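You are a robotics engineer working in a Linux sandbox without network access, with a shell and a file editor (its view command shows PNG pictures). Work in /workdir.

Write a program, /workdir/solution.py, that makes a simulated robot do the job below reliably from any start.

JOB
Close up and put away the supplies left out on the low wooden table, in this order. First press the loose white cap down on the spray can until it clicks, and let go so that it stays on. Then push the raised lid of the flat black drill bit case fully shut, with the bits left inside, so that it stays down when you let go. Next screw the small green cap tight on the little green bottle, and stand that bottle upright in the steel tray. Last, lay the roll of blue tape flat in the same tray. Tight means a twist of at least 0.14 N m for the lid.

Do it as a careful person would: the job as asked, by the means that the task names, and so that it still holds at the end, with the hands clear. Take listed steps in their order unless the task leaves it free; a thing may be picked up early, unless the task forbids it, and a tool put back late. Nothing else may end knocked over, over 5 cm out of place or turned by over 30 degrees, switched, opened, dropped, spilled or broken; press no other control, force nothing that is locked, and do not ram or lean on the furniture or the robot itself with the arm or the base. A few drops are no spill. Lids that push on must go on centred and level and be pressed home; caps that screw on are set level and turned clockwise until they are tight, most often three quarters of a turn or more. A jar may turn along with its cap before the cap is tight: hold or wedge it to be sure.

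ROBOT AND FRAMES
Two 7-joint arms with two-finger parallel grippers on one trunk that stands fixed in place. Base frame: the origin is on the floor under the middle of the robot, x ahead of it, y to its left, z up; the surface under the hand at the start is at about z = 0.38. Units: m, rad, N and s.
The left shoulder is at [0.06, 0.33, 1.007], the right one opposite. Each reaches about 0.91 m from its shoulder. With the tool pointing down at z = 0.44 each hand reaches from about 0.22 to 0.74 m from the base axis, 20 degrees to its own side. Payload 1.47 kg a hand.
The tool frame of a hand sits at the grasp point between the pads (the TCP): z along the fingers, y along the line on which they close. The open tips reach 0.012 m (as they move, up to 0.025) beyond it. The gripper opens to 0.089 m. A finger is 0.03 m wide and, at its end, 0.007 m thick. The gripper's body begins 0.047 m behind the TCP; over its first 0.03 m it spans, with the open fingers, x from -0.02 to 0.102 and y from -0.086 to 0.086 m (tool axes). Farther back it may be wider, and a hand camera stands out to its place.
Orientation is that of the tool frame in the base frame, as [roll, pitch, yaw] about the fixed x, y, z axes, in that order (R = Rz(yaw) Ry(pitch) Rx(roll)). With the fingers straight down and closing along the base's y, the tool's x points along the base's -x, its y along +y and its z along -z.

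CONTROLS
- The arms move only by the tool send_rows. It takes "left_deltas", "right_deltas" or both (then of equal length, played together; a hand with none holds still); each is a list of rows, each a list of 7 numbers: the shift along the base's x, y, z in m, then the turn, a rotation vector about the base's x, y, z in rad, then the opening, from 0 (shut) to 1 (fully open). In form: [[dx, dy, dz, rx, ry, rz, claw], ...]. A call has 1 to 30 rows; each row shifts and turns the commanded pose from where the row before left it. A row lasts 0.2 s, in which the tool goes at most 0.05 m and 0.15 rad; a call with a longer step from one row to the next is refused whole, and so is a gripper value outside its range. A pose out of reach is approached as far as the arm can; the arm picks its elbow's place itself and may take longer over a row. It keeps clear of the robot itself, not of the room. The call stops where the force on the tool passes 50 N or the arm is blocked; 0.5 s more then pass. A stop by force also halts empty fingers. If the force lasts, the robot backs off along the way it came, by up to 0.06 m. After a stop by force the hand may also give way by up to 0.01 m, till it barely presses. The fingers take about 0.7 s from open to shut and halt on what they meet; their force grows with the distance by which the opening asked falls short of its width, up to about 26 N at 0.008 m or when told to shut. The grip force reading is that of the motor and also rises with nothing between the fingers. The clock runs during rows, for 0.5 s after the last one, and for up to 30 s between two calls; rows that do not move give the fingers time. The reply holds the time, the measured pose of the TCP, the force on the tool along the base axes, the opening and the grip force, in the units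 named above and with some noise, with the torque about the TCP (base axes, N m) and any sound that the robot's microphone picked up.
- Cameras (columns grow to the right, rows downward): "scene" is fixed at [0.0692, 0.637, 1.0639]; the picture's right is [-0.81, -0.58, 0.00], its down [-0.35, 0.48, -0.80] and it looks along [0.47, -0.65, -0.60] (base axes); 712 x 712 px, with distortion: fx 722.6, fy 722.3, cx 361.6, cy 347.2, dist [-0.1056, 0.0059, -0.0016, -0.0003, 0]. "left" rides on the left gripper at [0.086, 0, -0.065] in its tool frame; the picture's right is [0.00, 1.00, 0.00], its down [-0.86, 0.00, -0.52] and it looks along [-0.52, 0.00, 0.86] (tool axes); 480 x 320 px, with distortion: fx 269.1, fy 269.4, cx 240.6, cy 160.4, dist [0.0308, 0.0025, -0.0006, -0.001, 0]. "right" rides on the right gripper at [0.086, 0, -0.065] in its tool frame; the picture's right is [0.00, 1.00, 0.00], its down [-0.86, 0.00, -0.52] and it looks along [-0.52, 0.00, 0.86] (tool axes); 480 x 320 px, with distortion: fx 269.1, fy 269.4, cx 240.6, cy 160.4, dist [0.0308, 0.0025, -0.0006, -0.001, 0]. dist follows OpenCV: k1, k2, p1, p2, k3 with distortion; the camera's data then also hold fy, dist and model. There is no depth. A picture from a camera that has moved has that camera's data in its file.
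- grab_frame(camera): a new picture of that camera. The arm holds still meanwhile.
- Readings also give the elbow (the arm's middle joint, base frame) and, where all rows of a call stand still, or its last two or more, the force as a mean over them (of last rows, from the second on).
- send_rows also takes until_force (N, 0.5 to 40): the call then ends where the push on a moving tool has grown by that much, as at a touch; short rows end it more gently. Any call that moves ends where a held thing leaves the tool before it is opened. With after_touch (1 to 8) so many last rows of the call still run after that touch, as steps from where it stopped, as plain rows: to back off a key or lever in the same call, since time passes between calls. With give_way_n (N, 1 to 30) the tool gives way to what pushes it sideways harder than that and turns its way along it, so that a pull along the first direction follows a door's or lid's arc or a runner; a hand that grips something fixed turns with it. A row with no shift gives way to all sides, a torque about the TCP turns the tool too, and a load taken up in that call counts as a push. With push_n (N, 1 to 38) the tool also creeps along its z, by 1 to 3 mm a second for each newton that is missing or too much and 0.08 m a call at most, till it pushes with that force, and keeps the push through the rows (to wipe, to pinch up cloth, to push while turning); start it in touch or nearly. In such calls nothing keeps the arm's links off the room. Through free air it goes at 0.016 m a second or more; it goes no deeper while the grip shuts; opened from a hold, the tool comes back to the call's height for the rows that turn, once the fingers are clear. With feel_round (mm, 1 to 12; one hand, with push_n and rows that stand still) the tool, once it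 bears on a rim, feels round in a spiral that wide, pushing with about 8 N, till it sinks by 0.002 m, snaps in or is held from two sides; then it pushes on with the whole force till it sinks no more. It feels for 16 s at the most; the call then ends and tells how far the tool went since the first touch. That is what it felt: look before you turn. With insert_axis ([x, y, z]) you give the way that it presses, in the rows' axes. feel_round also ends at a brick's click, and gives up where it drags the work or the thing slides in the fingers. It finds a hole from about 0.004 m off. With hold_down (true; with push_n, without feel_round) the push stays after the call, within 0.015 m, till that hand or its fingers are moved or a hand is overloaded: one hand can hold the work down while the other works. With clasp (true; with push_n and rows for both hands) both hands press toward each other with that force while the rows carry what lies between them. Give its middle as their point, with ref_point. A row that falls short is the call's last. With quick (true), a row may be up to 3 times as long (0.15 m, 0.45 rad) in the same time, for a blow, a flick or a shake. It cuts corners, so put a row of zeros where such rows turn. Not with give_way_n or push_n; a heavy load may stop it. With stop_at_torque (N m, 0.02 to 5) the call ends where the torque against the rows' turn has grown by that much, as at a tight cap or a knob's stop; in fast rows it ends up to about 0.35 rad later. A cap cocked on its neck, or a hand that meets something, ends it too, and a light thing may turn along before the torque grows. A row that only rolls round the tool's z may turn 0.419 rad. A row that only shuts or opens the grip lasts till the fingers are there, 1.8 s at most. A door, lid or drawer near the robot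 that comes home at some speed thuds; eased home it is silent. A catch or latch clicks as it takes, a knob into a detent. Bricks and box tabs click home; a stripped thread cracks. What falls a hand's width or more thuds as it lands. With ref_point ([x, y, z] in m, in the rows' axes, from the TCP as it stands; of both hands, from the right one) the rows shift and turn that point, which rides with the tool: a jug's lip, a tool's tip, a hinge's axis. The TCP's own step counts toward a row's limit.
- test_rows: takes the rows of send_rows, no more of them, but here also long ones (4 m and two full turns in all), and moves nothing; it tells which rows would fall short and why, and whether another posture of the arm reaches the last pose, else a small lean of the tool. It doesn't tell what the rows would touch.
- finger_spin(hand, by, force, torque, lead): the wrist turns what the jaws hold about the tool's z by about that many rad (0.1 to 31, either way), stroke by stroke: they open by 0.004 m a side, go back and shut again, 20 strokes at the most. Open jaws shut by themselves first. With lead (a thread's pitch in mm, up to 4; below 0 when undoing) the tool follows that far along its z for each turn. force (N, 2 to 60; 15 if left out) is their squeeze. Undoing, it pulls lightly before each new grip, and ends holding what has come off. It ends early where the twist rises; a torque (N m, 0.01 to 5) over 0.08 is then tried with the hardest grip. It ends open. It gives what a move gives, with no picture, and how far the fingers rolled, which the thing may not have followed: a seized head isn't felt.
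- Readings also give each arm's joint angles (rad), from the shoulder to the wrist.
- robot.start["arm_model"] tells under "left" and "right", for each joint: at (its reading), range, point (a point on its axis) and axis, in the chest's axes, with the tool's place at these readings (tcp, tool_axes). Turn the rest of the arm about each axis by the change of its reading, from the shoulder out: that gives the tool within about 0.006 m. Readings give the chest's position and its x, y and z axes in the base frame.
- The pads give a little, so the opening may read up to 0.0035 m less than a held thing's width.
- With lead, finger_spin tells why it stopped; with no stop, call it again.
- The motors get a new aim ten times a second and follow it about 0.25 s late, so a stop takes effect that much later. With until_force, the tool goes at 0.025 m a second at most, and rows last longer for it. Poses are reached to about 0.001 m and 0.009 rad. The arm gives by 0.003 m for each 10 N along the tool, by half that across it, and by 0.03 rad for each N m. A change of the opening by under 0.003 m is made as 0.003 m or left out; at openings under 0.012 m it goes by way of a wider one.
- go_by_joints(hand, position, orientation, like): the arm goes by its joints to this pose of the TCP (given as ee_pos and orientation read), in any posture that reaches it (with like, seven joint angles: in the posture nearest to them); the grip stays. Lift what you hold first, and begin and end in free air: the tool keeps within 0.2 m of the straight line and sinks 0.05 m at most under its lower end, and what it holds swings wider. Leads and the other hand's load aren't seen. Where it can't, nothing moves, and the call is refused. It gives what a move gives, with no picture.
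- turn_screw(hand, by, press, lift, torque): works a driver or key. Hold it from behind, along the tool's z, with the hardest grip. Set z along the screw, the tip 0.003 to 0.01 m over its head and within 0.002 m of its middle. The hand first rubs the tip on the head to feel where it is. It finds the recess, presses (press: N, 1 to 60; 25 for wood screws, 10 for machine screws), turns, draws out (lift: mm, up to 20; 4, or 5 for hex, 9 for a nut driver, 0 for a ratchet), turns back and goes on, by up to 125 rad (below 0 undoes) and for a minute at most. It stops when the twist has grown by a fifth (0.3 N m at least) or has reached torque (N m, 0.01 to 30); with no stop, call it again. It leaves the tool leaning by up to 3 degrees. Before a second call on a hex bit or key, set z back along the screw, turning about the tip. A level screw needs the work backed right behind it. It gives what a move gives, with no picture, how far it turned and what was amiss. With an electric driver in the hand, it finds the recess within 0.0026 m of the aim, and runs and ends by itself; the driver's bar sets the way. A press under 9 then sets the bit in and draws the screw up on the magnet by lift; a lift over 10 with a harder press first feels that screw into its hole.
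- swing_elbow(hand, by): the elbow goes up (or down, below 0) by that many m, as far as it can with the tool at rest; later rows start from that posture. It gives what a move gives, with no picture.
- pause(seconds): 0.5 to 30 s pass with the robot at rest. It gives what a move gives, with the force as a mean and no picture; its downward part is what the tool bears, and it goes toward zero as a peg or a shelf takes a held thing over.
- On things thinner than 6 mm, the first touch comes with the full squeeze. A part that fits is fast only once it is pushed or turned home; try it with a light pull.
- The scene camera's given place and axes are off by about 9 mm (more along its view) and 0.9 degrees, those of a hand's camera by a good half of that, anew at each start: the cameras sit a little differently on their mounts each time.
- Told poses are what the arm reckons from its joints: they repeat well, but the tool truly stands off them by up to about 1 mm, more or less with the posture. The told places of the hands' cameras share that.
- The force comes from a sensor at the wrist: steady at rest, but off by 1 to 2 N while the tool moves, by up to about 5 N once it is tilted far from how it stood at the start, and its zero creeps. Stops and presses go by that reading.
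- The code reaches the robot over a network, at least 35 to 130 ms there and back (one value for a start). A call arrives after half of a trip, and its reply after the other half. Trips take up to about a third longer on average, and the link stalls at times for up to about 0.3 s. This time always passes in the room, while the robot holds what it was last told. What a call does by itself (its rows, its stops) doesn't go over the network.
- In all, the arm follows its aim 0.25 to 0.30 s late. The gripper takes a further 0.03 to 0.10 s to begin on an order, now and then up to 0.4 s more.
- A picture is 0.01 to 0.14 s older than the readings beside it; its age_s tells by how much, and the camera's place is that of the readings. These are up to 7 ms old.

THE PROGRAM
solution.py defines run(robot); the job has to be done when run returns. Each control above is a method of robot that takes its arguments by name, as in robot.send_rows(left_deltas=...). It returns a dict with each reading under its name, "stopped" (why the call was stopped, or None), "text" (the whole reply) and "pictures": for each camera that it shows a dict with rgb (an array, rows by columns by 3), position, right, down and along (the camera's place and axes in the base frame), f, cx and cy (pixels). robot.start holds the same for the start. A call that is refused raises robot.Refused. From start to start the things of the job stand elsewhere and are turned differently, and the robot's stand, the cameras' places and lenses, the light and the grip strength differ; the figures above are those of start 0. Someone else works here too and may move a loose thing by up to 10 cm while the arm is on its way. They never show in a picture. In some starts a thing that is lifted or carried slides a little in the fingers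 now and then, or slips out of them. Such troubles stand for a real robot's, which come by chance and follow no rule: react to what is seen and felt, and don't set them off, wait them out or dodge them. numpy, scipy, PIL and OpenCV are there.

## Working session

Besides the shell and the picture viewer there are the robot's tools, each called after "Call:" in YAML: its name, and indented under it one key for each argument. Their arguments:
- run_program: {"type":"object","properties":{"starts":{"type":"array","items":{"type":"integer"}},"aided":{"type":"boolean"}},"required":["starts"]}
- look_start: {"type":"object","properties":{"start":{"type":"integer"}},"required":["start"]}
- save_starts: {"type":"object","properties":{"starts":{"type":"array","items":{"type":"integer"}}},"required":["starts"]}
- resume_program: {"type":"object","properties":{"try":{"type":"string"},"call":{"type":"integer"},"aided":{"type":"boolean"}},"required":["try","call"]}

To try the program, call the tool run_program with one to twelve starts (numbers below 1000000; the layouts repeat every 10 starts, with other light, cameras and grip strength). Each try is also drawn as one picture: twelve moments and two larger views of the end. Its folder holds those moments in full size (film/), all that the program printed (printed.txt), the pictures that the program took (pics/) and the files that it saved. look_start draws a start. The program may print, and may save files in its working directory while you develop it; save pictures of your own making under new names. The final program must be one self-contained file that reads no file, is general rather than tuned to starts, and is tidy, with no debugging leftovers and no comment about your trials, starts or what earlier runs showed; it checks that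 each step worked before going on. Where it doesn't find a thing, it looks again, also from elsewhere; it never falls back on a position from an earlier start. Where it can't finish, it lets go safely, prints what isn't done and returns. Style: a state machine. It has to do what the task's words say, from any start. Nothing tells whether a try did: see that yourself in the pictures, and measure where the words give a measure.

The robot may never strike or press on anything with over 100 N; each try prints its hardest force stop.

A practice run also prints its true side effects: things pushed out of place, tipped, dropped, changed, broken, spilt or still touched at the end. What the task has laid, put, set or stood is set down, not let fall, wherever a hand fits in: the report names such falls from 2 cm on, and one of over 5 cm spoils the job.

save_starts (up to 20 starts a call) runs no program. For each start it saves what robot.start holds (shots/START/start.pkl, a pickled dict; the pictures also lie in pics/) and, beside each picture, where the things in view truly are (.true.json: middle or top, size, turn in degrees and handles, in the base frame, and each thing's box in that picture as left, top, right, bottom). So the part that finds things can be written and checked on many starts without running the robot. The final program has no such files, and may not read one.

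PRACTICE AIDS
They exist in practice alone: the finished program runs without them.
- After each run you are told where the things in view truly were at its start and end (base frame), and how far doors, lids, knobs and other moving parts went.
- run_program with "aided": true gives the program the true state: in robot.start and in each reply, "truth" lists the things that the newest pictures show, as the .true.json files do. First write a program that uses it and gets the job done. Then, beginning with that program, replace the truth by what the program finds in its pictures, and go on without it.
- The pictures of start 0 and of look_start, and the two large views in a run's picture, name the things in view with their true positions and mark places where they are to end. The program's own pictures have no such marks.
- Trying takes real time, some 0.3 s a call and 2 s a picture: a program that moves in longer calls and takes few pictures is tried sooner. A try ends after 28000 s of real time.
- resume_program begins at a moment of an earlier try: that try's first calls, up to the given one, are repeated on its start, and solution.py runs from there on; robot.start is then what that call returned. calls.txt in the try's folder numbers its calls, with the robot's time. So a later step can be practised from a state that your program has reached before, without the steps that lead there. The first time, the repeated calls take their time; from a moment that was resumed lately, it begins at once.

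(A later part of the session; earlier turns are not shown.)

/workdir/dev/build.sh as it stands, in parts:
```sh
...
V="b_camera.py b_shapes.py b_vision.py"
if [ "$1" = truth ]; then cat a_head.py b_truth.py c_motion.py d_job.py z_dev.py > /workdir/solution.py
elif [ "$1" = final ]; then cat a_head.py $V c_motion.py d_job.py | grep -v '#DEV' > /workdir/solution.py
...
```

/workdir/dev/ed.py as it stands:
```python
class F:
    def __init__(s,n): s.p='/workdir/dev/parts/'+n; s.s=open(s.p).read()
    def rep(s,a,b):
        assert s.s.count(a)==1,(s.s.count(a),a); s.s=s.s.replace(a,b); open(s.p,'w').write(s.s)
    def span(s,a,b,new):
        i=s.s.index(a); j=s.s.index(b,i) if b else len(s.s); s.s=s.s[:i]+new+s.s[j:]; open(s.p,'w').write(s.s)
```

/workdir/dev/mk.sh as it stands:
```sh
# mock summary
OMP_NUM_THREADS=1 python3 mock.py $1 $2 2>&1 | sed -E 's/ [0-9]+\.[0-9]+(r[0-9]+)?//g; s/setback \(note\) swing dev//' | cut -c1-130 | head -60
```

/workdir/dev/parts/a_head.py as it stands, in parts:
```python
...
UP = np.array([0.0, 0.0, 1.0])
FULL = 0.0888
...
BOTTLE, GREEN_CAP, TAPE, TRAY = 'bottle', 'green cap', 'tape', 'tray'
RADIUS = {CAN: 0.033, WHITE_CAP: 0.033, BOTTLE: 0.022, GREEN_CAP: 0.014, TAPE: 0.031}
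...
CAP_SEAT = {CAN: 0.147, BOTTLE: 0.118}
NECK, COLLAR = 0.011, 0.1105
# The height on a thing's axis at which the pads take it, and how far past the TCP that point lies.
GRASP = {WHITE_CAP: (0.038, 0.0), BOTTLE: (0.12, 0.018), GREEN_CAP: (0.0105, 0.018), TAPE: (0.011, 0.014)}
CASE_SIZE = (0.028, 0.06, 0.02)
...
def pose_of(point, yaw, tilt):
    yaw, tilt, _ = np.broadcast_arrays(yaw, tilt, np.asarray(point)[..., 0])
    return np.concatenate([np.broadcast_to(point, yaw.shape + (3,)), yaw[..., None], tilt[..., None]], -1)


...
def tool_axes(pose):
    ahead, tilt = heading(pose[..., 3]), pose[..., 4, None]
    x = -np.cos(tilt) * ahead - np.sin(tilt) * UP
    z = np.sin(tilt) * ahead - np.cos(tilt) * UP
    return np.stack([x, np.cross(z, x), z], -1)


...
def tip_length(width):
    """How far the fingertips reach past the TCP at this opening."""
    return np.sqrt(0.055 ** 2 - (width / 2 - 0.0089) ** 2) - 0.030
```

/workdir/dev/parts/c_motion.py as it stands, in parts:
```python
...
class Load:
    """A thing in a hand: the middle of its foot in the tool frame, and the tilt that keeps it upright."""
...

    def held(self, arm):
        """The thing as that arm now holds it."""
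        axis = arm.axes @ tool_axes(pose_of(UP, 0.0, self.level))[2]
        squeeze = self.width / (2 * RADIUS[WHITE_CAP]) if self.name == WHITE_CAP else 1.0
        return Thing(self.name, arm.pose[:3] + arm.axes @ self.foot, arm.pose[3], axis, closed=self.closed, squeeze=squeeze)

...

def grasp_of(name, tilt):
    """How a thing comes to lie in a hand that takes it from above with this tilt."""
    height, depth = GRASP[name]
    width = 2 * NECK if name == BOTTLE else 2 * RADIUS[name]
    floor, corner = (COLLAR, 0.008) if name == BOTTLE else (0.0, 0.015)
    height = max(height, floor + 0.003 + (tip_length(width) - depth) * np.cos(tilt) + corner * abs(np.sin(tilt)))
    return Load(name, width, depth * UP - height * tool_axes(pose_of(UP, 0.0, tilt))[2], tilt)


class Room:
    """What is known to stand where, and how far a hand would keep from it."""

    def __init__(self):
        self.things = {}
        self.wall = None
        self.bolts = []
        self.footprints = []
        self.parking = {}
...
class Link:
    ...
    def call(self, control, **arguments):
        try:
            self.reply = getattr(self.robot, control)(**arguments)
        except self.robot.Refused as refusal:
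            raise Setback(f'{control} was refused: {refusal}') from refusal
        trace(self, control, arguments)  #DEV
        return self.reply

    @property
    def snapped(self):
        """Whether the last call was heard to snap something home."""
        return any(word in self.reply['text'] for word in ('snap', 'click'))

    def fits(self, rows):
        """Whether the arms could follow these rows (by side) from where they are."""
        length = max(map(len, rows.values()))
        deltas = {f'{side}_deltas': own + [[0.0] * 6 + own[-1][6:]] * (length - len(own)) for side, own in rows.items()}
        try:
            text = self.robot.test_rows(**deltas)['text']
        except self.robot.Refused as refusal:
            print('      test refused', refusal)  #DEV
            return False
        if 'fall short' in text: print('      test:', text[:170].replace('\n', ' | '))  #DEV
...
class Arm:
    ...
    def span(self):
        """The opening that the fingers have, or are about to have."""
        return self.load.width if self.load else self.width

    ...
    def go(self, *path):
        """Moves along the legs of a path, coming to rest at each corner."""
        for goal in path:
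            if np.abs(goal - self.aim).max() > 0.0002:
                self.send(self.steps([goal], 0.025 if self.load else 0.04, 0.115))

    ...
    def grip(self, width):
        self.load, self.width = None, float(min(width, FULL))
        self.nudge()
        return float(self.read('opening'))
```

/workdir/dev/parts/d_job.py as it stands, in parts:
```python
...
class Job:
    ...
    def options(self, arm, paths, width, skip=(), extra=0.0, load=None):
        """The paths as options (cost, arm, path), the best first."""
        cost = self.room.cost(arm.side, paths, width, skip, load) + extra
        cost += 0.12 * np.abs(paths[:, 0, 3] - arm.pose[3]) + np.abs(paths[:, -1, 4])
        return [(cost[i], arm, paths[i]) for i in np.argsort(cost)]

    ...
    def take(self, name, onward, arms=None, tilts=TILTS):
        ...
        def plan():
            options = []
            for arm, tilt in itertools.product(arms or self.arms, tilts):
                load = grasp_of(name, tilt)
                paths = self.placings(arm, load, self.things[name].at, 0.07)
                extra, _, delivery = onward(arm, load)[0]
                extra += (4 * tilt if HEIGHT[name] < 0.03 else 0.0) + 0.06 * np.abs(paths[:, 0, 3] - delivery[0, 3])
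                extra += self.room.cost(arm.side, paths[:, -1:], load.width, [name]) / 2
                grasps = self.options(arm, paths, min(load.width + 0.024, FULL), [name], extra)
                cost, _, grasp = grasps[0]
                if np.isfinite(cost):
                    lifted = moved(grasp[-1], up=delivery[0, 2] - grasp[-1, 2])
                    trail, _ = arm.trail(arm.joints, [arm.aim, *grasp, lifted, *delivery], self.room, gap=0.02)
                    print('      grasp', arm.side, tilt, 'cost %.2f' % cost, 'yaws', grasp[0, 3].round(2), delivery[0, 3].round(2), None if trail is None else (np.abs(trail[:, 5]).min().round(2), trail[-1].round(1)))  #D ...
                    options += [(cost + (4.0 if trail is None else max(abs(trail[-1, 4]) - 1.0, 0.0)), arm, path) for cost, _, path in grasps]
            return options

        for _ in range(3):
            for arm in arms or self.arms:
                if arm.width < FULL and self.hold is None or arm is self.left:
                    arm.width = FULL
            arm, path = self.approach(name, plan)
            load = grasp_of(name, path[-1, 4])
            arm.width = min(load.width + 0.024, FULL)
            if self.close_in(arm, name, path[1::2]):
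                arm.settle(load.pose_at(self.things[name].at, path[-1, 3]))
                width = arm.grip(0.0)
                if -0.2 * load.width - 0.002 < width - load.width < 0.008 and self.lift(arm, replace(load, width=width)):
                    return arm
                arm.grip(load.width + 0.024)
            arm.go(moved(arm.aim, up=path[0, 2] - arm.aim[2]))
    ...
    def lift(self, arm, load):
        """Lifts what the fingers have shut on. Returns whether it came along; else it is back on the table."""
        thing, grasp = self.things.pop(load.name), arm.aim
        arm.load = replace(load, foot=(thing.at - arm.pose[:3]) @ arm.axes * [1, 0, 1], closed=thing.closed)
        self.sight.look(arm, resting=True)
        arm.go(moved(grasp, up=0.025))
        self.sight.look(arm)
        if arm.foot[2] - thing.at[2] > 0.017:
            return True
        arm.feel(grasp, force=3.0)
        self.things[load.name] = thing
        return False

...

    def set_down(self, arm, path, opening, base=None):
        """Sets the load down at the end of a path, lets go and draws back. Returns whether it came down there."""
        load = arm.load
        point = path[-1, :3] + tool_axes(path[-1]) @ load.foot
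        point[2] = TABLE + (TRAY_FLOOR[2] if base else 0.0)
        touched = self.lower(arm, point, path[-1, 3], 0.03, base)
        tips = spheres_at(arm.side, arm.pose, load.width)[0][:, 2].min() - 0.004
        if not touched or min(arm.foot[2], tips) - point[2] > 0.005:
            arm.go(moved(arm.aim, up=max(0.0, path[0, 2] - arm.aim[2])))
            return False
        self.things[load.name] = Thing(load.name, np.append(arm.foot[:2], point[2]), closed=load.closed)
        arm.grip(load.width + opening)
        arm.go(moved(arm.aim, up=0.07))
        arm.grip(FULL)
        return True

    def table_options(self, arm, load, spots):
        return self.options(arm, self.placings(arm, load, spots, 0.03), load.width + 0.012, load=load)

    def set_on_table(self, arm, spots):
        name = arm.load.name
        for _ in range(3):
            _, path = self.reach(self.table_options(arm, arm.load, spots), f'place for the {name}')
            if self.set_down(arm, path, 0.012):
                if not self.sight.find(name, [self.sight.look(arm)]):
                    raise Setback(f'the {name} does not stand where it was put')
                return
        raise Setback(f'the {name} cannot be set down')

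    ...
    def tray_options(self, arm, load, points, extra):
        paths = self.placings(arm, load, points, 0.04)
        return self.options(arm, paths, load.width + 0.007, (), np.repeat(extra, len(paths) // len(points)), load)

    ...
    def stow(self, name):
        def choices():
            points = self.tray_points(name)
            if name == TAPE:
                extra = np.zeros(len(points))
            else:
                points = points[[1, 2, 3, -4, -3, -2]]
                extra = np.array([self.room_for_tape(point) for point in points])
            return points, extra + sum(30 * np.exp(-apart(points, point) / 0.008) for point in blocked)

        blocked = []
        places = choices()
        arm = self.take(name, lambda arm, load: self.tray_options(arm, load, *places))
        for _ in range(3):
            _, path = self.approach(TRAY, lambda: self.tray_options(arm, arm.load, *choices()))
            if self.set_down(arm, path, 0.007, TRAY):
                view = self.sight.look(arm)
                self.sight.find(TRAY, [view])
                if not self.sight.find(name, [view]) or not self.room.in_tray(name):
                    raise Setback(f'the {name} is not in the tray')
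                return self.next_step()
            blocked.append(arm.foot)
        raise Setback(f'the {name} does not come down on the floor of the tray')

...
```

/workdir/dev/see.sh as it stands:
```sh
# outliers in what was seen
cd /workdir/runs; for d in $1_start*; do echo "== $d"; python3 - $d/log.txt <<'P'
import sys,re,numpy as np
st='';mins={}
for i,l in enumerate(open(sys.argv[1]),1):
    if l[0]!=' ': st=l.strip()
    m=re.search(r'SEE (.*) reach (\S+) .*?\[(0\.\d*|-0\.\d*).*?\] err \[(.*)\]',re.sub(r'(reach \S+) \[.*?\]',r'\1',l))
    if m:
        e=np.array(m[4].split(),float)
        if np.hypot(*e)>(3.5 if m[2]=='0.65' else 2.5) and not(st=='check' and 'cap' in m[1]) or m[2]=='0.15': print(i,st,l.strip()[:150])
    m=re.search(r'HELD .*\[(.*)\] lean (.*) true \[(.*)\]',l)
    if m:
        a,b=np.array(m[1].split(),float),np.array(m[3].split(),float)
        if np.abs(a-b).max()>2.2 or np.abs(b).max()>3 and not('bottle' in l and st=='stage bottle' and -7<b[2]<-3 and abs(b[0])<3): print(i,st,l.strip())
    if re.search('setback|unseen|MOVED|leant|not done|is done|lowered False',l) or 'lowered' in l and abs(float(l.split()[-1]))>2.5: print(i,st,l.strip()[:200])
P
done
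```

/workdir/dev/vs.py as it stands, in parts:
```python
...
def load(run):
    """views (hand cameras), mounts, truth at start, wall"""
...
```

```bash
cd /workdir/dev; cat > /tmp/e.py <<'E'
import sys; sys.path.insert(0,'/workdir/dev')
from ed import F
f=F('a_head.py')
f.rep("NECK, COLLAR = 0.011, 0.1105\n","NECK, COLLAR, BOTTLE_SHOULDER = 0.011, 0.1105, 0.105\n")
f.rep("BOTTLE: (0.12, 0.018)","BOTTLE: (0.115, 0.018)")
f=F('c_motion.py')
f.span("def grasp_of(","class Room:",'''def grasp_of(name, tilt, closed=False):
    """How a thing comes to lie in a hand that takes it from above with this tilt."""
    (height, depth), width, floor, corner = GRASP[name], 2 * RADIUS[name], 0.0, 0.015
    if name == BOTTLE:
        # On the closed bottle the fingertips go well past the cap's lower rim, where they could catch.
        width, floor, corner = (2 * RADIUS[GREEN_CAP], BOTTLE_SHOULDER, 0.008) if closed else (2 * NECK, COLLAR, 0.008)
    height = max(height, floor + 0.003 + (tip_length(width) - depth) * np.cos(tilt) + corner * abs(np.sin(tilt)))
    return Load(name, width, depth * UP - height * tool_axes(pose_of(UP, 0.0, tilt))[2], tilt, closed)


''')
f.rep('''    def held(self, arm):
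        """The thing as that''','''    @property
    def release(self):
        """The opening that lets it go. The bottle, which a touch would tip, gets all the room."""
        return FULL if self.name == BOTTLE else 2 * RADIUS[self.name] + 0.007

    def held(self, arm):
        """The thing as that''')
f=F('d_job.py')
f.rep("load = grasp_of(name, tilt)\n","load = grasp_of(name, tilt, self.things[name].closed)\n")
f.rep("load = grasp_of(name, path[-1, 4])","load = grasp_of(name, path[-1, 4], self.things[name].closed)")
f.rep(" @ arm.axes * [1, 0, 1], closed=thing.closed)"," @ arm.axes * [1, 0, 1])")
f.rep("def set_down(self, arm, path, opening, base=None):","def set_down(self, arm, path, base=None):")
f.rep("arm.grip(load.width + opening)","arm.grip(load.release)")
f.rep("spots, 0.03), load.width + 0.012, load=load)","spots, 0.03), load.release, load=load)")
f.rep("self.set_down(arm, path, 0.012)","self.set_down(arm, path)")
f.rep("self.options(arm, paths, load.width + 0.007, ()","self.options(arm, paths, load.release, ()")
f.rep("self.set_down(arm, path, 0.007, TRAY)","self.set_down(arm, path, TRAY)")
E
python3 /tmp/e.py; grep -n "load.width" parts/d_job.py; sh mk.sh 0 30 | awk '{print $1,$2,$4,$5,$8,$9,$10,$11,$12,$13,$14,$15}' | tr '\n' ';'; sh build.sh vision; sh see.sh 027 2>&1 | cut -c1-190 | sed -n '70,120p'
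```

```text
278:                extra += self.room.cost(arm.side, paths[:, -1:], load.width, [name]) / 2
279:                grasps = self.options(arm, paths, min(load.width + 0.024, FULL), [name], extra)
294:            arm.width = min(load.width + 0.024, FULL)
298:                if -0.2 * load.width - 0.002 < width - load.width < 0.008 and self.lift(arm, replace(load, width=width)):
300:                arm.grip(load.width + 0.024)
339:        tips = spheres_at(arm.side, arm.pose, load.width)[0][:, 2].min() - 0.004
0 DONE scoot=154@111 arms=38        ;1 DONE scoot=148@145 arms=35        ;2 DONE scoot=175@132 arms=45        ;3 DONE scoot=189@145 arms=46        ;4 DONE scoot=151@158 arms=46        ;5 DONE scoot=142@142 arms=32        ;6 DONE scoot=103@149 arms=38        ;7 DONE scoot=217@155 arms=48        ;8 DONE scoot=71@165 arms=33        ;9 DONE scoot=160@134 arms=32        ;10 DONE scoot=154@180 arms=38 setback: no clear way to the spray can;11 DONE scoot=148@147 arms=35        ;12 DONE scoot=175@132 arms=45        ;13 DONE scoot=192@124 arms=69        ;14 DONE scoot=142@142 arms=46        ;15 DONE scoot=141@147 arms=36        ;16 DONE scoot=103@149 arms=38        ;17 DONE scoot=217@155 arms=48        ;18 DONE scoot=71@165 arms=32        ;19 DONE scoot=164@134 arms=32        ;20 DONE scoot=113@149 arms=46        ;21 DONE scoot=112@147 arms=47        ;22 DONE scoot=163@139 arms=66        ;23 DONE scoot=186@124 arms=45        ;24 DONE scoot=146@124 arms=32        ;25 DONE scoot=101@291 arms=46 setback: no clear way to the spray can;26 DONE scoot=137@150 arms=43        ;27 DONE scoot=170@137 arms=35        ;28 DONE scoot=66@160 arms=37        ;29 DONE scoot=182@130 arms=31        ;== 027_start65
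186 hold bottle SEE bottle reach 0.014 [0.5861 0.0985 0.38  ]   [0.69 1.   0.64] err [4.1 0.5]
230 seat green cap lowered True height 10.3
375 stow tape SEE tray reach 0.15 [ 0.3569 -0.003   0.38  ] yaw 1.62  [0.38] err [  0.9 -39. ]
440 the job is done the job is done
== 027_start67
186 hold bottle SEE bottle reach 0.014 [ 0.4668 -0.039   0.38  ]   [0.69 1.   0.56] err [4.8 1. ]
230 seat green cap lowered True height 8.9
374 stow tape SEE tray reach 0.008 [0.374  0.0824 0.38  ] yaw 1.41  [0.54] err [ 0.  -2.6]
435 the job is done the job is done
== 027_start68
61 fetch white cap SEE white cap reach 0.012 [ 0.2772 -0.3693  0.38  ]   [0.57] err [-2.8  0.7]
71 fetch white cap HELD white cap 0.36 [0.9 1.  0. ] lean -0.00 true [-1.4  0.7  0.5] tilt 0
104 shut case SEE drill bit case reach 0.012 [ 0.5075 -0.1878  0.38  ] yaw -0.01  [0.8  0.42 0.28 0.29 0.56 0.65 1.   0.64 0.43 0.4  0.41 0.35 0.18 0.32 0.37] err [
118 shut case SEE drill bit case reach 0.012 [ 0.5097 -0.1876  0.38  ] yaw -0.01 closed [0.76 1.   0.67 0.31 0.45 0.45 0.31 0.28 0.91 0.49 0.43 0.33 0.19 0.18 0.23]
136 stage bottle SEE bottle reach 0.012 [ 0.7239 -0.1145  0.38  ]   [0.72 1.   0.48] err [-2.1  1.5]
179 hold bottle SEE bottle reach 0.014 [ 0.5598 -0.0898  0.38  ]   [0.69 1.   0.68] err [1.8 2.2]
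188 fetch green cap SEE green cap reach 0.012 [0.5677 0.0512 0.38  ]   [0.81] err [-2.3  1.2]
223 seat green cap lowered True height 10.0
351 stow tape SEE tape reach 0.012 [ 0.3922 -0.0793  0.38  ]   [0.82] err [-2.8 -0.3]
357 stow tape SEE tape reach 0.008 [ 0.3926 -0.0802  0.38  ]   [0.76] err [-2.4 -1.2]
361 stow tape HELD tape 0.77 [-0.1  0.3  0. ] lean -0.00 true [-2.9  0.9  0.5] tilt 0
364 stow tape HELD tape 0.73 [-0.2  0.3  0.2] lean -0.00 true [-2.5  0.9  0.3] tilt 0
432 the job is done the job is done
== 027_start69
66 fetch white cap SEE white cap reach 0.012 [ 0.2788 -0.1725  0.38  ]   [0.48] err [-1.2 -2.5]
69 fetch white cap SEE white cap reach 0.008 [ 0.2777 -0.1732  0.38  ]   [0.43] err [-2.3 -3.2]
230 seat green cap lowered True height 10.1
328 stow bottle SEE tray reach 0.012 [ 0.2976 -0.0196  0.38  ] yaw 2.77  [0.63] err [-1.4 -2.6]
332 stow bottle SEE tray reach 0.008 [ 0.2975 -0.0194  0.38  ] yaw 2.76  [0.63] err [-1.5 -2.4]
340 stow bottle SEE tray reach 0.012 [ 0.2979 -0.0195  0.38  ] yaw 2.77  [0.64] err [-1.1 -2.5]
445 the job is done the job is done
```

Call:
run_program:
  starts: [70,71,72,73,74,75,76,77,78,79,66,46]
  aided: true

```text
start 70: the program ran to its end; ended at 547 s after 355 calls; force stops 0; side effects: none; picture: runs/036_start70/film.png
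truly, at the start (base frame, m): spray can middle [0.383, -0.396, 0.469], turned 67.0 degrees; drill bit case lid middle [0.545, 0.01, 0.428], turned to 100.0 degrees (shut 0.0, open 120.0); empty oil bottle middle [0.7, 0.169, 0.444], turned -156.0 degrees; bolt dish top [0.311, 0.009, 0.384], turned -5.0 degrees; insulating tape middle [0.409, 0.137, 0.389], turned -175.0 degrees; lid middle [0.57, 0.25, 0.388], turned -90.0 degrees; job sheet middle [0.556, 0.136, 0.381], its own corners [[0.511, 0.214, 0.38], [0.466, 0.119, 0.381], [0.6, 0.057, 0.38], [0.645, 0.152, 0.38]], 100% lying open; lid middle [0.28, -0.17, 0.406], turned -90.0 degrees
truly, at the end (base frame, m): spray can middle [0.383, -0.396, 0.469], turned 67.0 degrees; drill bit case lid middle [0.51, 0.009, 0.403], turned to -0.0 degrees (shut 0.0, open 120.0); empty oil bottle middle [0.268, 0.004, 0.448], turned -113.0 degrees; bolt dish top [0.311, 0.009, 0.384], turned -5.0 degrees; insulating tape middle [0.34, 0.001, 0.393], turned -140.0 degrees; lid middle [0.383, -0.396, 0.553], turned 73.0 degrees; seat lock hook middle [0.35, 0.64, 0.724], slid to -0.0 (shut 0.0, open 0.012); lid middle [0.268, 0.004, 0.508], turned -145.0 degrees
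truly, parts that move: drill bit case lid turns from 0 (shut) to 120 (open) degrees: 100 at the start, -0 to 100 on the way, -0 at the end; seat lock hook slides from 0 (shut) to 12 (open) mm: -0 at the start, -0 to -0 on the way, -0 at the end

start 71: the program ran to its end; ended at 227 s after 219 calls; force stops 0; side effects: spray paint/cap is still touched; picture: runs/036_start71/film.png
truly, at the start (base frame, m): spray can middle [0.518, -0.203, 0.469], turned -45.0 degrees; drill bit case lid middle [0.545, 0.01, 0.428], turned to 100.0 degrees (shut 0.0, open 120.0); empty oil bottle middle [0.678, -0.028, 0.444], turned 129.0 degrees; bolt dish top [0.311, -0.003, 0.384], turned 83.0 degrees; insulating tape middle [0.43, 0.12, 0.389], turned -90.0 degrees; job sheet middle [0.556, 0.136, 0.381], its own corners [[0.511, 0.214, 0.38], [0.466, 0.119, 0.381], [0.6, 0.057, 0.38], [0.645, 0.152, 0.38]], 100% lying open; drill bit middle [0.496, 0.02, 0.387], turned -90.0 degrees; drill bit middle [0.51, 0.015, 0.387], turned -90.0 degrees; drill bit middle [0.524, 0.01, 0.387], turned -90.0 degrees; drill bit case middle [0.51, 0.01, 0.39], turned -90.0 degrees; lid middle [0.57, 0.25, 0.388], turned -90.0 degrees; lid middle [0.28, -0.17, 0.406], turned -90.0 degrees; parts tray middle [0.311, -0.003, 0.392], turned 83.0 degrees; box bolt middle [0.271, 0.011, 0.39], turned 48.0 degrees; box bolt middle [0.265, -0.038, 0.39], turned 48.0 degrees
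truly, at the end (base frame, m): spray can middle [0.518, -0.203, 0.469], turned -45.0 degrees; drill bit case lid middle [0.545, 0.01, 0.428], turned to 100.0 degrees (shut 0.0, open 120.0); empty oil bottle middle [0.678, -0.028, 0.444], turned 129.0 degrees; bolt dish top [0.311, -0.003, 0.384], turned 83.0 degrees; insulating tape middle [0.43, 0.12, 0.389], turned -90.0 degrees; lid middle [0.412, -0.186, 0.429], turned 56.0 degrees; box bolt middle [0.265, -0.038, 0.39], turned 48.0 degrees; parts tray middle [0.311, -0.003, 0.392], turned 83.0 degrees; drill bit case middle [0.51, 0.01, 0.39], turned -90.0 degrees; drill bit middle [0.524, 0.01, 0.387], turned -90.0 degrees; drill bit middle [0.51, 0.015, 0.387], turned -90.0 degrees; drill bit middle [0.496, 0.02, 0.387], turned -90.0 degrees; box bolt middle [0.271, 0.011, 0.39], turned 48.0 degrees; job sheet middle [0.556, 0.136, 0.381], its own corners [[0.511, 0.214, 0.38], [0.466, 0.119, 0.381], [0.6, 0.057, 0.38], [0.645, 0.152, 0.38]], 100% lying open; lid middle [0.57, 0.25, 0.388], turned -90.0 degrees
truly, parts that move: drill bit case lid turns from 0 (shut) to 120 (open) degrees: 100 at the start, 100 to 100 on the way, 100 at the end

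start 72: the program ran to its end; ended at 389 s after 301 calls; force stops 0; side effects: none; picture: runs/036_start72/film.png
truly, at the start (base frame, m): spray can middle [0.37, -0.26, 0.469], turned -153.0 degrees; drill bit case lid middle [0.595, 0.06, 0.428], turned to 100.0 degrees (shut 0.0, open 120.0); empty oil bottle middle [0.72, 0.187, 0.444], turned -28.0 degrees; bolt dish top [0.405, 0.012, 0.384], turned -177.0 degrees; insulating tape middle [0.432, 0.17, 0.389], turned 88.0 degrees; lid middle [0.33, -0.12, 0.406], turned -90.0 degrees; box bolt middle [0.447, -0.027, 0.39], turned 147.0 degrees; box bolt middle [0.397, -0.03, 0.39], turned 148.0 degrees; lid middle [0.62, 0.3, 0.388], turned -90.0 degrees; job sheet middle [0.606, 0.185, 0.381], its own corners [[0.561, 0.264, 0.38], [0.516, 0.169, 0.381], [0.651, 0.107, 0.38], [0.695, 0.202, 0.38]], 100% lying open; parts tray middle [0.405, 0.012, 0.392], turned -177.0 degrees; drill bit middle [0.546, 0.07, 0.387], turned -90.0 degrees; drill bit case middle [0.56, 0.06, 0.39], turned -90.0 degrees; drill bit middle [0.574, 0.06, 0.387], turned -90.0 degrees; drill bit middle [0.56, 0.065, 0.387], turned -90.0 degrees
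truly, at the end (base frame, m): spray can middle [0.37, -0.261, 0.469], turned -153.0 degrees; drill bit case lid middle [0.561, 0.059, 0.403], turned to -0.0 degrees (shut 0.0, open 120.0); empty oil bottle middle [0.448, 0.024, 0.448], turned -35.0 degrees; bolt dish top [0.405, 0.012, 0.384], turned -177.0 degrees; insulating tape middle [0.37, 0.011, 0.393], turned 19.0 degrees; lid middle [0.37, -0.261, 0.553], turned -85.0 degrees; lid middle [0.448, 0.024, 0.508], turned 151.0 degrees
truly, parts that move: drill bit case lid turns from 0 (shut) to 120 (open) degrees: 100 at the start, -0 to 100 on the way, -0 at the end

start 73: the program ran to its end; ended at 745 s after 465 calls; force stops 0; side effects: none; picture: runs/036_start73/film.png
truly, at the start (base frame, m): spray can middle [0.337, -0.251, 0.469], turned 43.0 degrees; drill bit case lid middle [0.545, 0.11, 0.428], turned to 100.0 degrees (shut 0.0, open 120.0); empty oil bottle middle [0.709, 0.258, 0.444], turned 143.0 degrees; bolt dish top [0.417, -0.084, 0.384], turned -74.0 degrees; insulating tape middle [0.43, 0.22, 0.389], turned -90.0 degrees; box bolt middle [0.459, -0.082, 0.39], turned -109.0 degrees; parts tray middle [0.417, -0.084, 0.392], turned -74.0 degrees; box bolt middle [0.445, -0.034, 0.39], turned -109.0 degrees; lid middle [0.28, -0.07, 0.406], turned -90.0 degrees; lid middle [0.57, 0.35, 0.388], turned -90.0 degrees; job sheet middle [0.556, 0.235, 0.381], its own corners [[0.511, 0.314, 0.38], [0.466, 0.219, 0.381], [0.601, 0.157, 0.38], [0.645, 0.252, 0.38]], 100% lying open; drill bit middle [0.496, 0.12, 0.387], turned -90.0 degrees; drill bit middle [0.51, 0.115, 0.387], turned -90.0 degrees; drill bit middle [0.524, 0.11, 0.387], turned -90.0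 degrees; drill bit case middle [0.51, 0.11, 0.39], turned -90.0 degrees
truly, at the end (base frame, m): spray can middle [0.337, -0.25, 0.469], turned 43.0 degrees; drill bit case lid middle [0.509, 0.11, 0.403], turned to -0.0 degrees (shut 0.0, open 120.0); empty oil bottle middle [0.396, -0.044, 0.448], turned 151.0 degrees; bolt dish top [0.417, -0.084, 0.384], turned -74.0 degrees; insulating tape middle [0.43, 0.22, 0.389], turned -90.0 degrees; lid middle [0.337, -0.25, 0.553], turned -88.0 degrees; lid middle [0.396, -0.044, 0.508], turned -169.0 degrees; parts tray middle [0.417, -0.084, 0.392], turned -74.0 degrees; box bolt middle [0.459, -0.082, 0.39], turned -109.0 degrees; box bolt middle [0.445, -0.034, 0.39], turned -109.0 degrees
truly, parts that move: drill bit case lid turns from 0 (shut) to 120 (open) degrees: 100 at the start, -0 to 100 on the way, -0 at the end

start 74: the program ran to its end; ended at 408 s after 308 calls; force stops 0; side effects: none; picture: runs/036_start74/film.png
truly, at the start (base frame, m): spray can middle [0.568, -0.135, 0.469], turned -37.0 degrees; drill bit case lid middle [0.545, 0.06, 0.428], turned to 100.0 degrees (shut 0.0, open 120.0); empty oil bottle middle [0.656, 0.106, 0.444], turned -82.0 degrees; bolt dish top [0.346, 0.022, 0.384], turned -79.0 degrees; insulating tape middle [0.43, 0.17, 0.389], turned -90.0 degrees; lid middle [0.28, -0.12, 0.406], turned -90.0 degrees; box bolt middle [0.388, 0.021, 0.39], turned -114.0 degrees; parts tray middle [0.346, 0.022, 0.392], turned -79.0 degrees; box bolt middle [0.379, 0.07, 0.39], turned -114.0 degrees; lid middle [0.57, 0.3, 0.388], turned -90.0 degrees; drill bit case middle [0.51, 0.06, 0.39], turned -90.0 degrees; drill bit middle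 [0.524, 0.06, 0.387], turned -90.0 degrees; drill bit middle [0.51, 0.065, 0.387], turned -90.0 degrees; job sheet middle [0.556, 0.185, 0.381], its own corners [[0.511, 0.264, 0.38], [0.466, 0.169, 0.381], [0.601, 0.107, 0.38], [0.645, 0.202, 0.38]], 100% lying open; drill bit middle [0.496, 0.07, 0.387], turned -90.0 degrees
truly, at the end (base frame, m): spray can middle [0.566, -0.134, 0.469], turned -37.0 degrees; drill bit case lid middle [0.51, 0.062, 0.403], turned to -0.0 degrees (shut 0.0, open 120.0); empty oil bottle middle [0.328, 0.064, 0.448], turned -90.0 degrees; bolt dish top [0.346, 0.022, 0.384], turned -79.0 degrees; insulating tape middle [0.347, -0.006, 0.393], turned -145.0 degrees; lid middle [0.566, -0.134, 0.553], turned -38.0 degrees; seat lock hook middle [0.35, 0.69, 0.724], slid to -0.0 (shut 0.0, open 0.012); lid middle [0.328, 0.064, 0.508], turned -168.0 degrees
truly, parts that move: drill bit case lid turns from 0 (shut) to 120 (open) degrees: 100 at the start, -0 to 100 on the way, -0 at the end; seat lock hook slides from 0 (shut) to 12 (open) mm: -0 at the start, -0 to -0 on the way, -0 at the end

start 75: the program ran to its end; ended at 391 s after 296 calls; force stops 0; side effects: none; picture: runs/036_start75/film.png
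truly, at the start (base frame, m): spray can middle [0.597, -0.023, 0.469], turned -78.0 degrees; drill bit case lid middle [0.545, 0.06, 0.428], turned to 100.0 degrees (shut 0.0, open 120.0); empty oil bottle middle [0.656, 0.16, 0.444], turned 107.0 degrees; bolt dish top [0.356, 0.036, 0.384], turned 92.0 degrees; insulating tape middle [0.43, 0.17, 0.389], turned -90.0 degrees; lid middle [0.57, 0.3, 0.388], turned -90.0 degrees; job sheet middle [0.556, 0.186, 0.381], its own corners [[0.511, 0.264, 0.38], [0.466, 0.169, 0.381], [0.6, 0.107, 0.38], [0.645, 0.202, 0.38]], 100% lying open; drill bit middle [0.496, 0.07, 0.387], turned -90.0 degrees; drill bit middle [0.51, 0.065, 0.387], turned -90.0 degrees; drill bit middle [0.524, 0.06, 0.387], turned -90.0 degrees; drill bit case middle [0.51, 0.06, 0.39], turned -90.0 degrees; parts tray middle [0.356, 0.036, 0.392], turned 92.0 degrees; box bolt middle [0.314, 0.044, 0.39], turned 57.0 degrees
truly, at the end (base frame, m): spray can middle [0.597, -0.021, 0.469], turned -78.0 degrees; drill bit case lid middle [0.51, 0.059, 0.403], turned to -0.0 degrees (shut 0.0, open 120.0); empty oil bottle middle [0.366, -0.008, 0.448], turned 64.0 degrees; bolt dish top [0.356, 0.036, 0.384], turned 92.0 degrees; insulating tape middle [0.355, 0.07, 0.393], turned 56.0 degrees; lid middle [0.366, -0.008, 0.508], turned 99.0 degrees; lid middle [0.597, -0.021, 0.553], turned 26.0 degrees; box bolt middle [0.317, -0.006, 0.39], turned 57.0 degrees
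truly, parts that move: drill bit case lid turns from 0 (shut) to 120 (open) degrees: 100 at the start, -0 to 100 on the way, -0 at the end

start 76: the program ran to its end; ended at 404 s after 306 calls; force stops 0; side effects: none; picture: runs/036_start76/film.png
truly, at the start (base frame, m): spray can middle [0.498, -0.139, 0.469], turned 89.0 degrees; drill bit case lid middle [0.545, 0.01, 0.428], turned to 100.0 degrees (shut 0.0, open 120.0); empty oil bottle middle [0.685, 0.08, 0.444], turned 95.0 degrees; bolt dish top [0.29, -0.02, 0.384], turned -91.0 degrees; insulating tape middle [0.419, 0.006, 0.389], turned -74.0 degrees; lid middle [0.28, -0.17, 0.406], turned -90.0 degrees; lid middle [0.57, 0.25, 0.388], turned -90.0 degrees; job sheet middle [0.556, 0.136, 0.381], its own corners [[0.511, 0.214, 0.38], [0.466, 0.119, 0.381], [0.6, 0.057, 0.38], [0.645, 0.152, 0.38]], 100% lying open; box bolt middle [0.331, -0.03, 0.39], turned -126.0 degrees
truly, at the end (base frame, m): spray can middle [0.499, -0.139, 0.469], turned 89.0 degrees; drill bit case lid middle [0.512, 0.008, 0.403], turned to -0.0 degrees (shut 0.0, open 120.0); empty oil bottle middle [0.29, 0.024, 0.448], turned 112.0 degrees; bolt dish top [0.29, -0.02, 0.384], turned -91.0 degrees; insulating tape middle [0.28, -0.051, 0.393], turned 143.0 degrees; lid middle [0.499, -0.139, 0.553], turned -91.0 degrees; lid middle [0.29, 0.024, 0.508], turned 161.0 degrees
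truly, parts that move: drill bit case lid turns from 0 (shut) to 120 (open) degrees: 100 at the start, -0 to 100 on the way, -0 at the end

start 77: the program ran to its end; ended at 547 s after 378 calls; force stops 0; side effects: none; picture: runs/036_start77/film.png
truly, at the start (base frame, m): spray can middle [0.46, -0.164, 0.469], turned -158.0 degrees; drill bit case lid middle [0.545, 0.11, 0.428], turned to 100.0 degrees (shut 0.0, open 120.0); empty oil bottle middle [0.726, 0.166, 0.444], turned -2.0 degrees; bolt dish top [0.374, 0.085, 0.384], turned 81.0 degrees; insulating tape middle [0.43, 0.22, 0.389], turned -90.0 degrees; lid middle [0.28, -0.07, 0.406], turned -90.0 degrees; lid middle [0.57, 0.35, 0.388], turned -90.0 degrees; box bolt middle [0.327, 0.051, 0.39], turned 46.0 degrees; job sheet middle [0.556, 0.235, 0.381], its own corners [[0.511, 0.314, 0.38], [0.466, 0.219, 0.381], [0.601, 0.157, 0.38], [0.645, 0.252, 0.38]], 100% lying open; parts tray middle [0.374, 0.085, 0.392], turned 81.0 degrees; drill bit case middle [0.51, 0.11, 0.39], turned -90.0 degrees; drill bit middle [0.524, 0.11, 0.387], turned -90.0 degrees; drill bit middle [0.51, 0.115, 0.387], turned -90.0 degrees; drill bit middle [0.496, 0.12, 0.387], turned -90.0 degrees; box bolt middle [0.335, 0.101, 0.39], turned 46.0 degrees
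truly, at the end (base frame, m): spray can middle [0.46, -0.164, 0.469], turned -158.0 degrees; drill bit case lid middle [0.511, 0.109, 0.403], turned to -0.0 degrees (shut 0.0, open 120.0); empty oil bottle middle [0.377, 0.039, 0.448], turned -140.0 degrees; bolt dish top [0.374, 0.085, 0.384], turned 81.0 degrees; insulating tape middle [0.38, 0.119, 0.393], turned 45.0 degrees; lid middle [0.46, -0.164, 0.553], turned 20.0 degrees; lid middle [0.377, 0.039, 0.508], turned 170.0 degrees
truly, parts that move: drill bit case lid turns from 0 (shut) to 120 (open) degrees: 100 at the start, -0 to 100 on the way, -0 at the end

start 78: the program ran to its end; ended at 402 s after 304 calls; force stops 0; side effects: none; picture: runs/036_start78/film.png
truly, at the start (base frame, m): spray can middle [0.598, -0.285, 0.469], turned -28.0 degrees; drill bit case lid middle [0.545, -0.19, 0.428], turned to 100.0 degrees (shut 0.0, open 120.0); empty oil bottle middle [0.726, -0.116, 0.444], turned 1.0 degrees; bolt dish top [0.361, -0.234, 0.384], turned 147.0 degrees; insulating tape middle [0.395, -0.079, 0.389], turned -21.0 degrees; lid middle [0.28, -0.37, 0.406], turned -90.0 degrees; box bolt middle [0.372, -0.291, 0.39], turned 112.0 degrees; lid middle [0.57, 0.05, 0.388], turned -90.0 degrees; box bolt middle [0.331, -0.263, 0.39], turned 112.0 degrees; parts tray middle [0.361, -0.234, 0.392], turned 147.0 degrees; job sheet middle [0.556, -0.064, 0.381], its own corners [[0.511, 0.014, 0.38], [0.466, -0.081, 0.381], [0.6, -0.143, 0.38], [0.645, -0.048, 0.38]], 100% lying open; drill bit middle [0.496, -0.18, 0.387], turned -90.0 degrees; drill bit middle [0.51, -0.185, 0.387], turned -90.0 degrees; drill bit case middle [0.51, -0.19, 0.39],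 turned -90.0 degrees; drill bit middle [0.524, -0.19, 0.387], turned -90.0 degrees; seat lock hook middle [0.35, 0.44, 0.724], slid to -0.0 (shut 0.0, open 0.012)
truly, at the end (base frame, m): spray can middle [0.598, -0.285, 0.469], turned -28.0 degrees; drill bit case lid middle [0.511, -0.189, 0.403], turned to -0.0 degrees (shut 0.0, open 120.0); empty oil bottle middle [0.404, -0.251, 0.448], turned -26.0 degrees; bolt dish top [0.361, -0.234, 0.384], turned 147.0 degrees; insulating tape middle [0.332, -0.214, 0.393], turned -4.0 degrees; lid middle [0.404, -0.251, 0.508], turned 157.0 degrees; seat lock hook middle [0.35, 0.44, 0.724], slid to -0.0 (shut 0.0, open 0.012); lid middle [0.598, -0.285, 0.553], turned 39.0 degrees; box bolt middle [0.372, -0.291, 0.39], turned 112.0 degrees; box bolt middle [0.331, -0.263, 0.39], turned 112.0 degrees
truly, parts that move: drill bit case lid turns from 0 (shut) to 120 (open) degrees: 100 at the start, -0 to 100 on the way, -0 at the end; seat lock hook slides from 0 (shut) to 12 (open) mm: -0 at the start, -0 to -0 on the way, -0 at the end

start 79: the program ran to its end; ended at 402 s after 307 calls; force stops 0; side effects: none; picture: runs/036_start79/film.png
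truly, at the start (base frame, m): spray can middle [0.502, -0.241, 0.469], turned 53.0 degrees; drill bit case lid middle [0.545, 0.01, 0.428], turned to 100.0 degrees (shut 0.0, open 120.0); empty oil bottle middle [0.665, 0.084, 0.444], turned -69.0 degrees; bolt dish top [0.299, -0.017, 0.384], turned -21.0 degrees; insulating tape middle [0.43, 0.12, 0.389], turned -90.0 degrees; job sheet middle [0.556, 0.135, 0.381], its own corners [[0.511, 0.214, 0.38], [0.466, 0.119, 0.381], [0.6, 0.057, 0.38], [0.645, 0.152, 0.38]], 100% lying open; lid middle [0.57, 0.25, 0.388], turned -90.0 degrees; drill bit middle [0.496, 0.02, 0.387], turned -90.0 degrees; drill bit middle [0.51, 0.015, 0.387], turned -90.0 degrees; drill bit middle [0.524, 0.01, 0.387], turned -90.0 degrees; drill bit case middle [0.51, 0.01, 0.39], turned -90.0 degrees; box bolt middle [0.322, 0.018, 0.39], turned -56.0 degrees; lid middle [0.28, -0.17, 0.406], turned -90.0 degrees; box bolt middle [0.276, 0.036, 0.39], turned -56.0 degrees
truly, at the end (base frame, m): spray can middle [0.501, -0.241, 0.469], turned 54.0 degrees; drill bit case lid middle [0.511, 0.008, 0.403], turned to -0.0 degrees (shut 0.0, open 120.0); empty oil bottle middle [0.253, -0.008, 0.448], turned 153.0 degrees; bolt dish top [0.299, -0.017, 0.384], turned -21.0 degrees; insulating tape middle [0.323, -0.032, 0.393], turned 47.0 degrees; lid middle [0.501, -0.241, 0.553], turned 23.0 degrees; lid middle [0.253, -0.008, 0.508], turned 86.0 degrees; job sheet middle [0.556, 0.135, 0.381], its own corners [[0.511, 0.214, 0.38], [0.466, 0.119, 0.381], [0.6, 0.057, 0.38], [0.645, 0.152, 0.38]], 100% lying open
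truly, parts that move: drill bit case lid turns from 0 (shut) to 120 (open) degrees: 100 at the start, -0 to 100 on the way, -0 at the end

start 66: the program ran to its end; ended at 417 s after 298 calls; force stops 0; side effects: none; picture: runs/036_start66/film.png
truly, at the start (base frame, m): spray can middle [0.498, -0.139, 0.469], turned 89.0 degrees; drill bit case lid middle [0.545, 0.01, 0.428], turned to 100.0 degrees (shut 0.0, open 120.0); empty oil bottle middle [0.685, 0.08, 0.444], turned 95.0 degrees; bolt dish top [0.29, -0.02, 0.384], turned -91.0 degrees; insulating tape middle [0.419, 0.006, 0.389], turned -74.0 degrees; lid middle [0.57, 0.25, 0.388], turned -90.0 degrees; job sheet middle [0.556, 0.135, 0.381], its own corners [[0.511, 0.214, 0.38], [0.466, 0.119, 0.381], [0.6, 0.057, 0.38], [0.645, 0.152, 0.38]], 100% lying open; drill bit middle [0.496, 0.02, 0.387], turned -90.0 degrees; drill bit middle [0.51, 0.015, 0.387], turned -90.0 degrees; box bolt middle [0.332, 0.02, 0.39], turned -126.0 degrees; drill bit case middle [0.51, 0.01, 0.39], turned -90.0 degrees; drill bit middle [0.524, 0.01, 0.387], turned -90.0 degrees; box bolt middle [0.331, -0.03, 0.39], turned -126.0 degrees; parts tray middle [0.29, -0.02, 0.392], turned -91.0 degrees; lid middle [0.28, -0.17, 0.406], turned -90.0 degrees
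truly, at the end (base frame, m): spray can middle [0.498, -0.139, 0.469], turned 89.0 degrees; drill bit case lid middle [0.51, 0.009, 0.403], turned to -0.0 degrees (shut 0.0, open 120.0); empty oil bottle middle [0.291, 0.024, 0.448], turned 128.0 degrees; bolt dish top [0.29, -0.02, 0.384], turned -91.0 degrees; insulating tape middle [0.279, -0.049, 0.393], turned -38.0 degrees; lid middle [0.498, -0.139, 0.553], turned -89.0 degrees; seat lock hook middle [0.35, 0.64, 0.724], slid to -0.0 (shut 0.0, open 0.012); lid middle [0.291, 0.024, 0.508], turned -139.0 degrees
truly, parts that move: drill bit case lid turns from 0 (shut) to 120 (open) degrees: 100 at the start, -0 to 100 on the way, -0 at the end; seat lock hook slides from 0 (shut) to 12 (open) mm: -0 at the start, -0 to -0 on the way, -0 at the end

start 46: the program ran to its end; ended at 415 s after 299 calls; force stops 0; side effects: none; picture: runs/036_start46/film.png
truly, at the start (base frame, m): spray can middle [0.498, -0.139, 0.469], turned 89.0 degrees; drill bit case lid middle [0.545, 0.01, 0.428], turned to 100.0 degrees (shut 0.0, open 120.0); empty oil bottle middle [0.685, 0.08, 0.444], turned 95.0 degrees; bolt dish top [0.29, -0.02, 0.384], turned -91.0 degrees; insulating tape middle [0.419, 0.006, 0.389], turned -74.0 degrees; drill bit case middle [0.51, 0.01, 0.39], turned -90.0 degrees; drill bit middle [0.524, 0.01, 0.387], turned -90.0 degrees; lid middle [0.28, -0.17, 0.406], turned -90.0 degrees; drill bit middle [0.51, 0.015, 0.387], turned -90.0 degrees; drill bit middle [0.496, 0.02, 0.387], turned -90.0 degrees; box bolt middle [0.331, -0.03, 0.39], turned -126.0 degrees; lid middle [0.57, 0.25, 0.388], turned -90.0 degrees; job sheet middle [0.556, 0.136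, 0.381], its own corners [[0.511, 0.214, 0.38], [0.466, 0.119, 0.381], [0.6, 0.057, 0.38], [0.645, 0.152, 0.38]], 100% lying open; box bolt middle [0.332, 0.02, 0.39], turned -126.0 degrees; parts tray middle [0.29, -0.02, 0.392], turned -91.0 degrees
truly, at the end (base frame, m): spray can middle [0.498, -0.139, 0.469], turned 89.0 degrees; drill bit case lid middle [0.511, 0.008, 0.403], turned to -0.0 degrees (shut 0.0, open 120.0); empty oil bottle middle [0.292, 0.023, 0.448], turned 121.0 degrees; bolt dish top [0.29, -0.02, 0.384], turned -91.0 degrees; insulating tape middle [0.279, -0.048, 0.393], turned 141.0 degrees; lid middle [0.498, -0.139, 0.553], turned -90.0 degrees; lid middle [0.292, 0.023, 0.508], turned -157.0 degrees
truly, parts that move: drill bit case lid turns from 0 (shut) to 120 (open) degrees: 100 at the start, -0 to 100 on the way, -0 at the end
```

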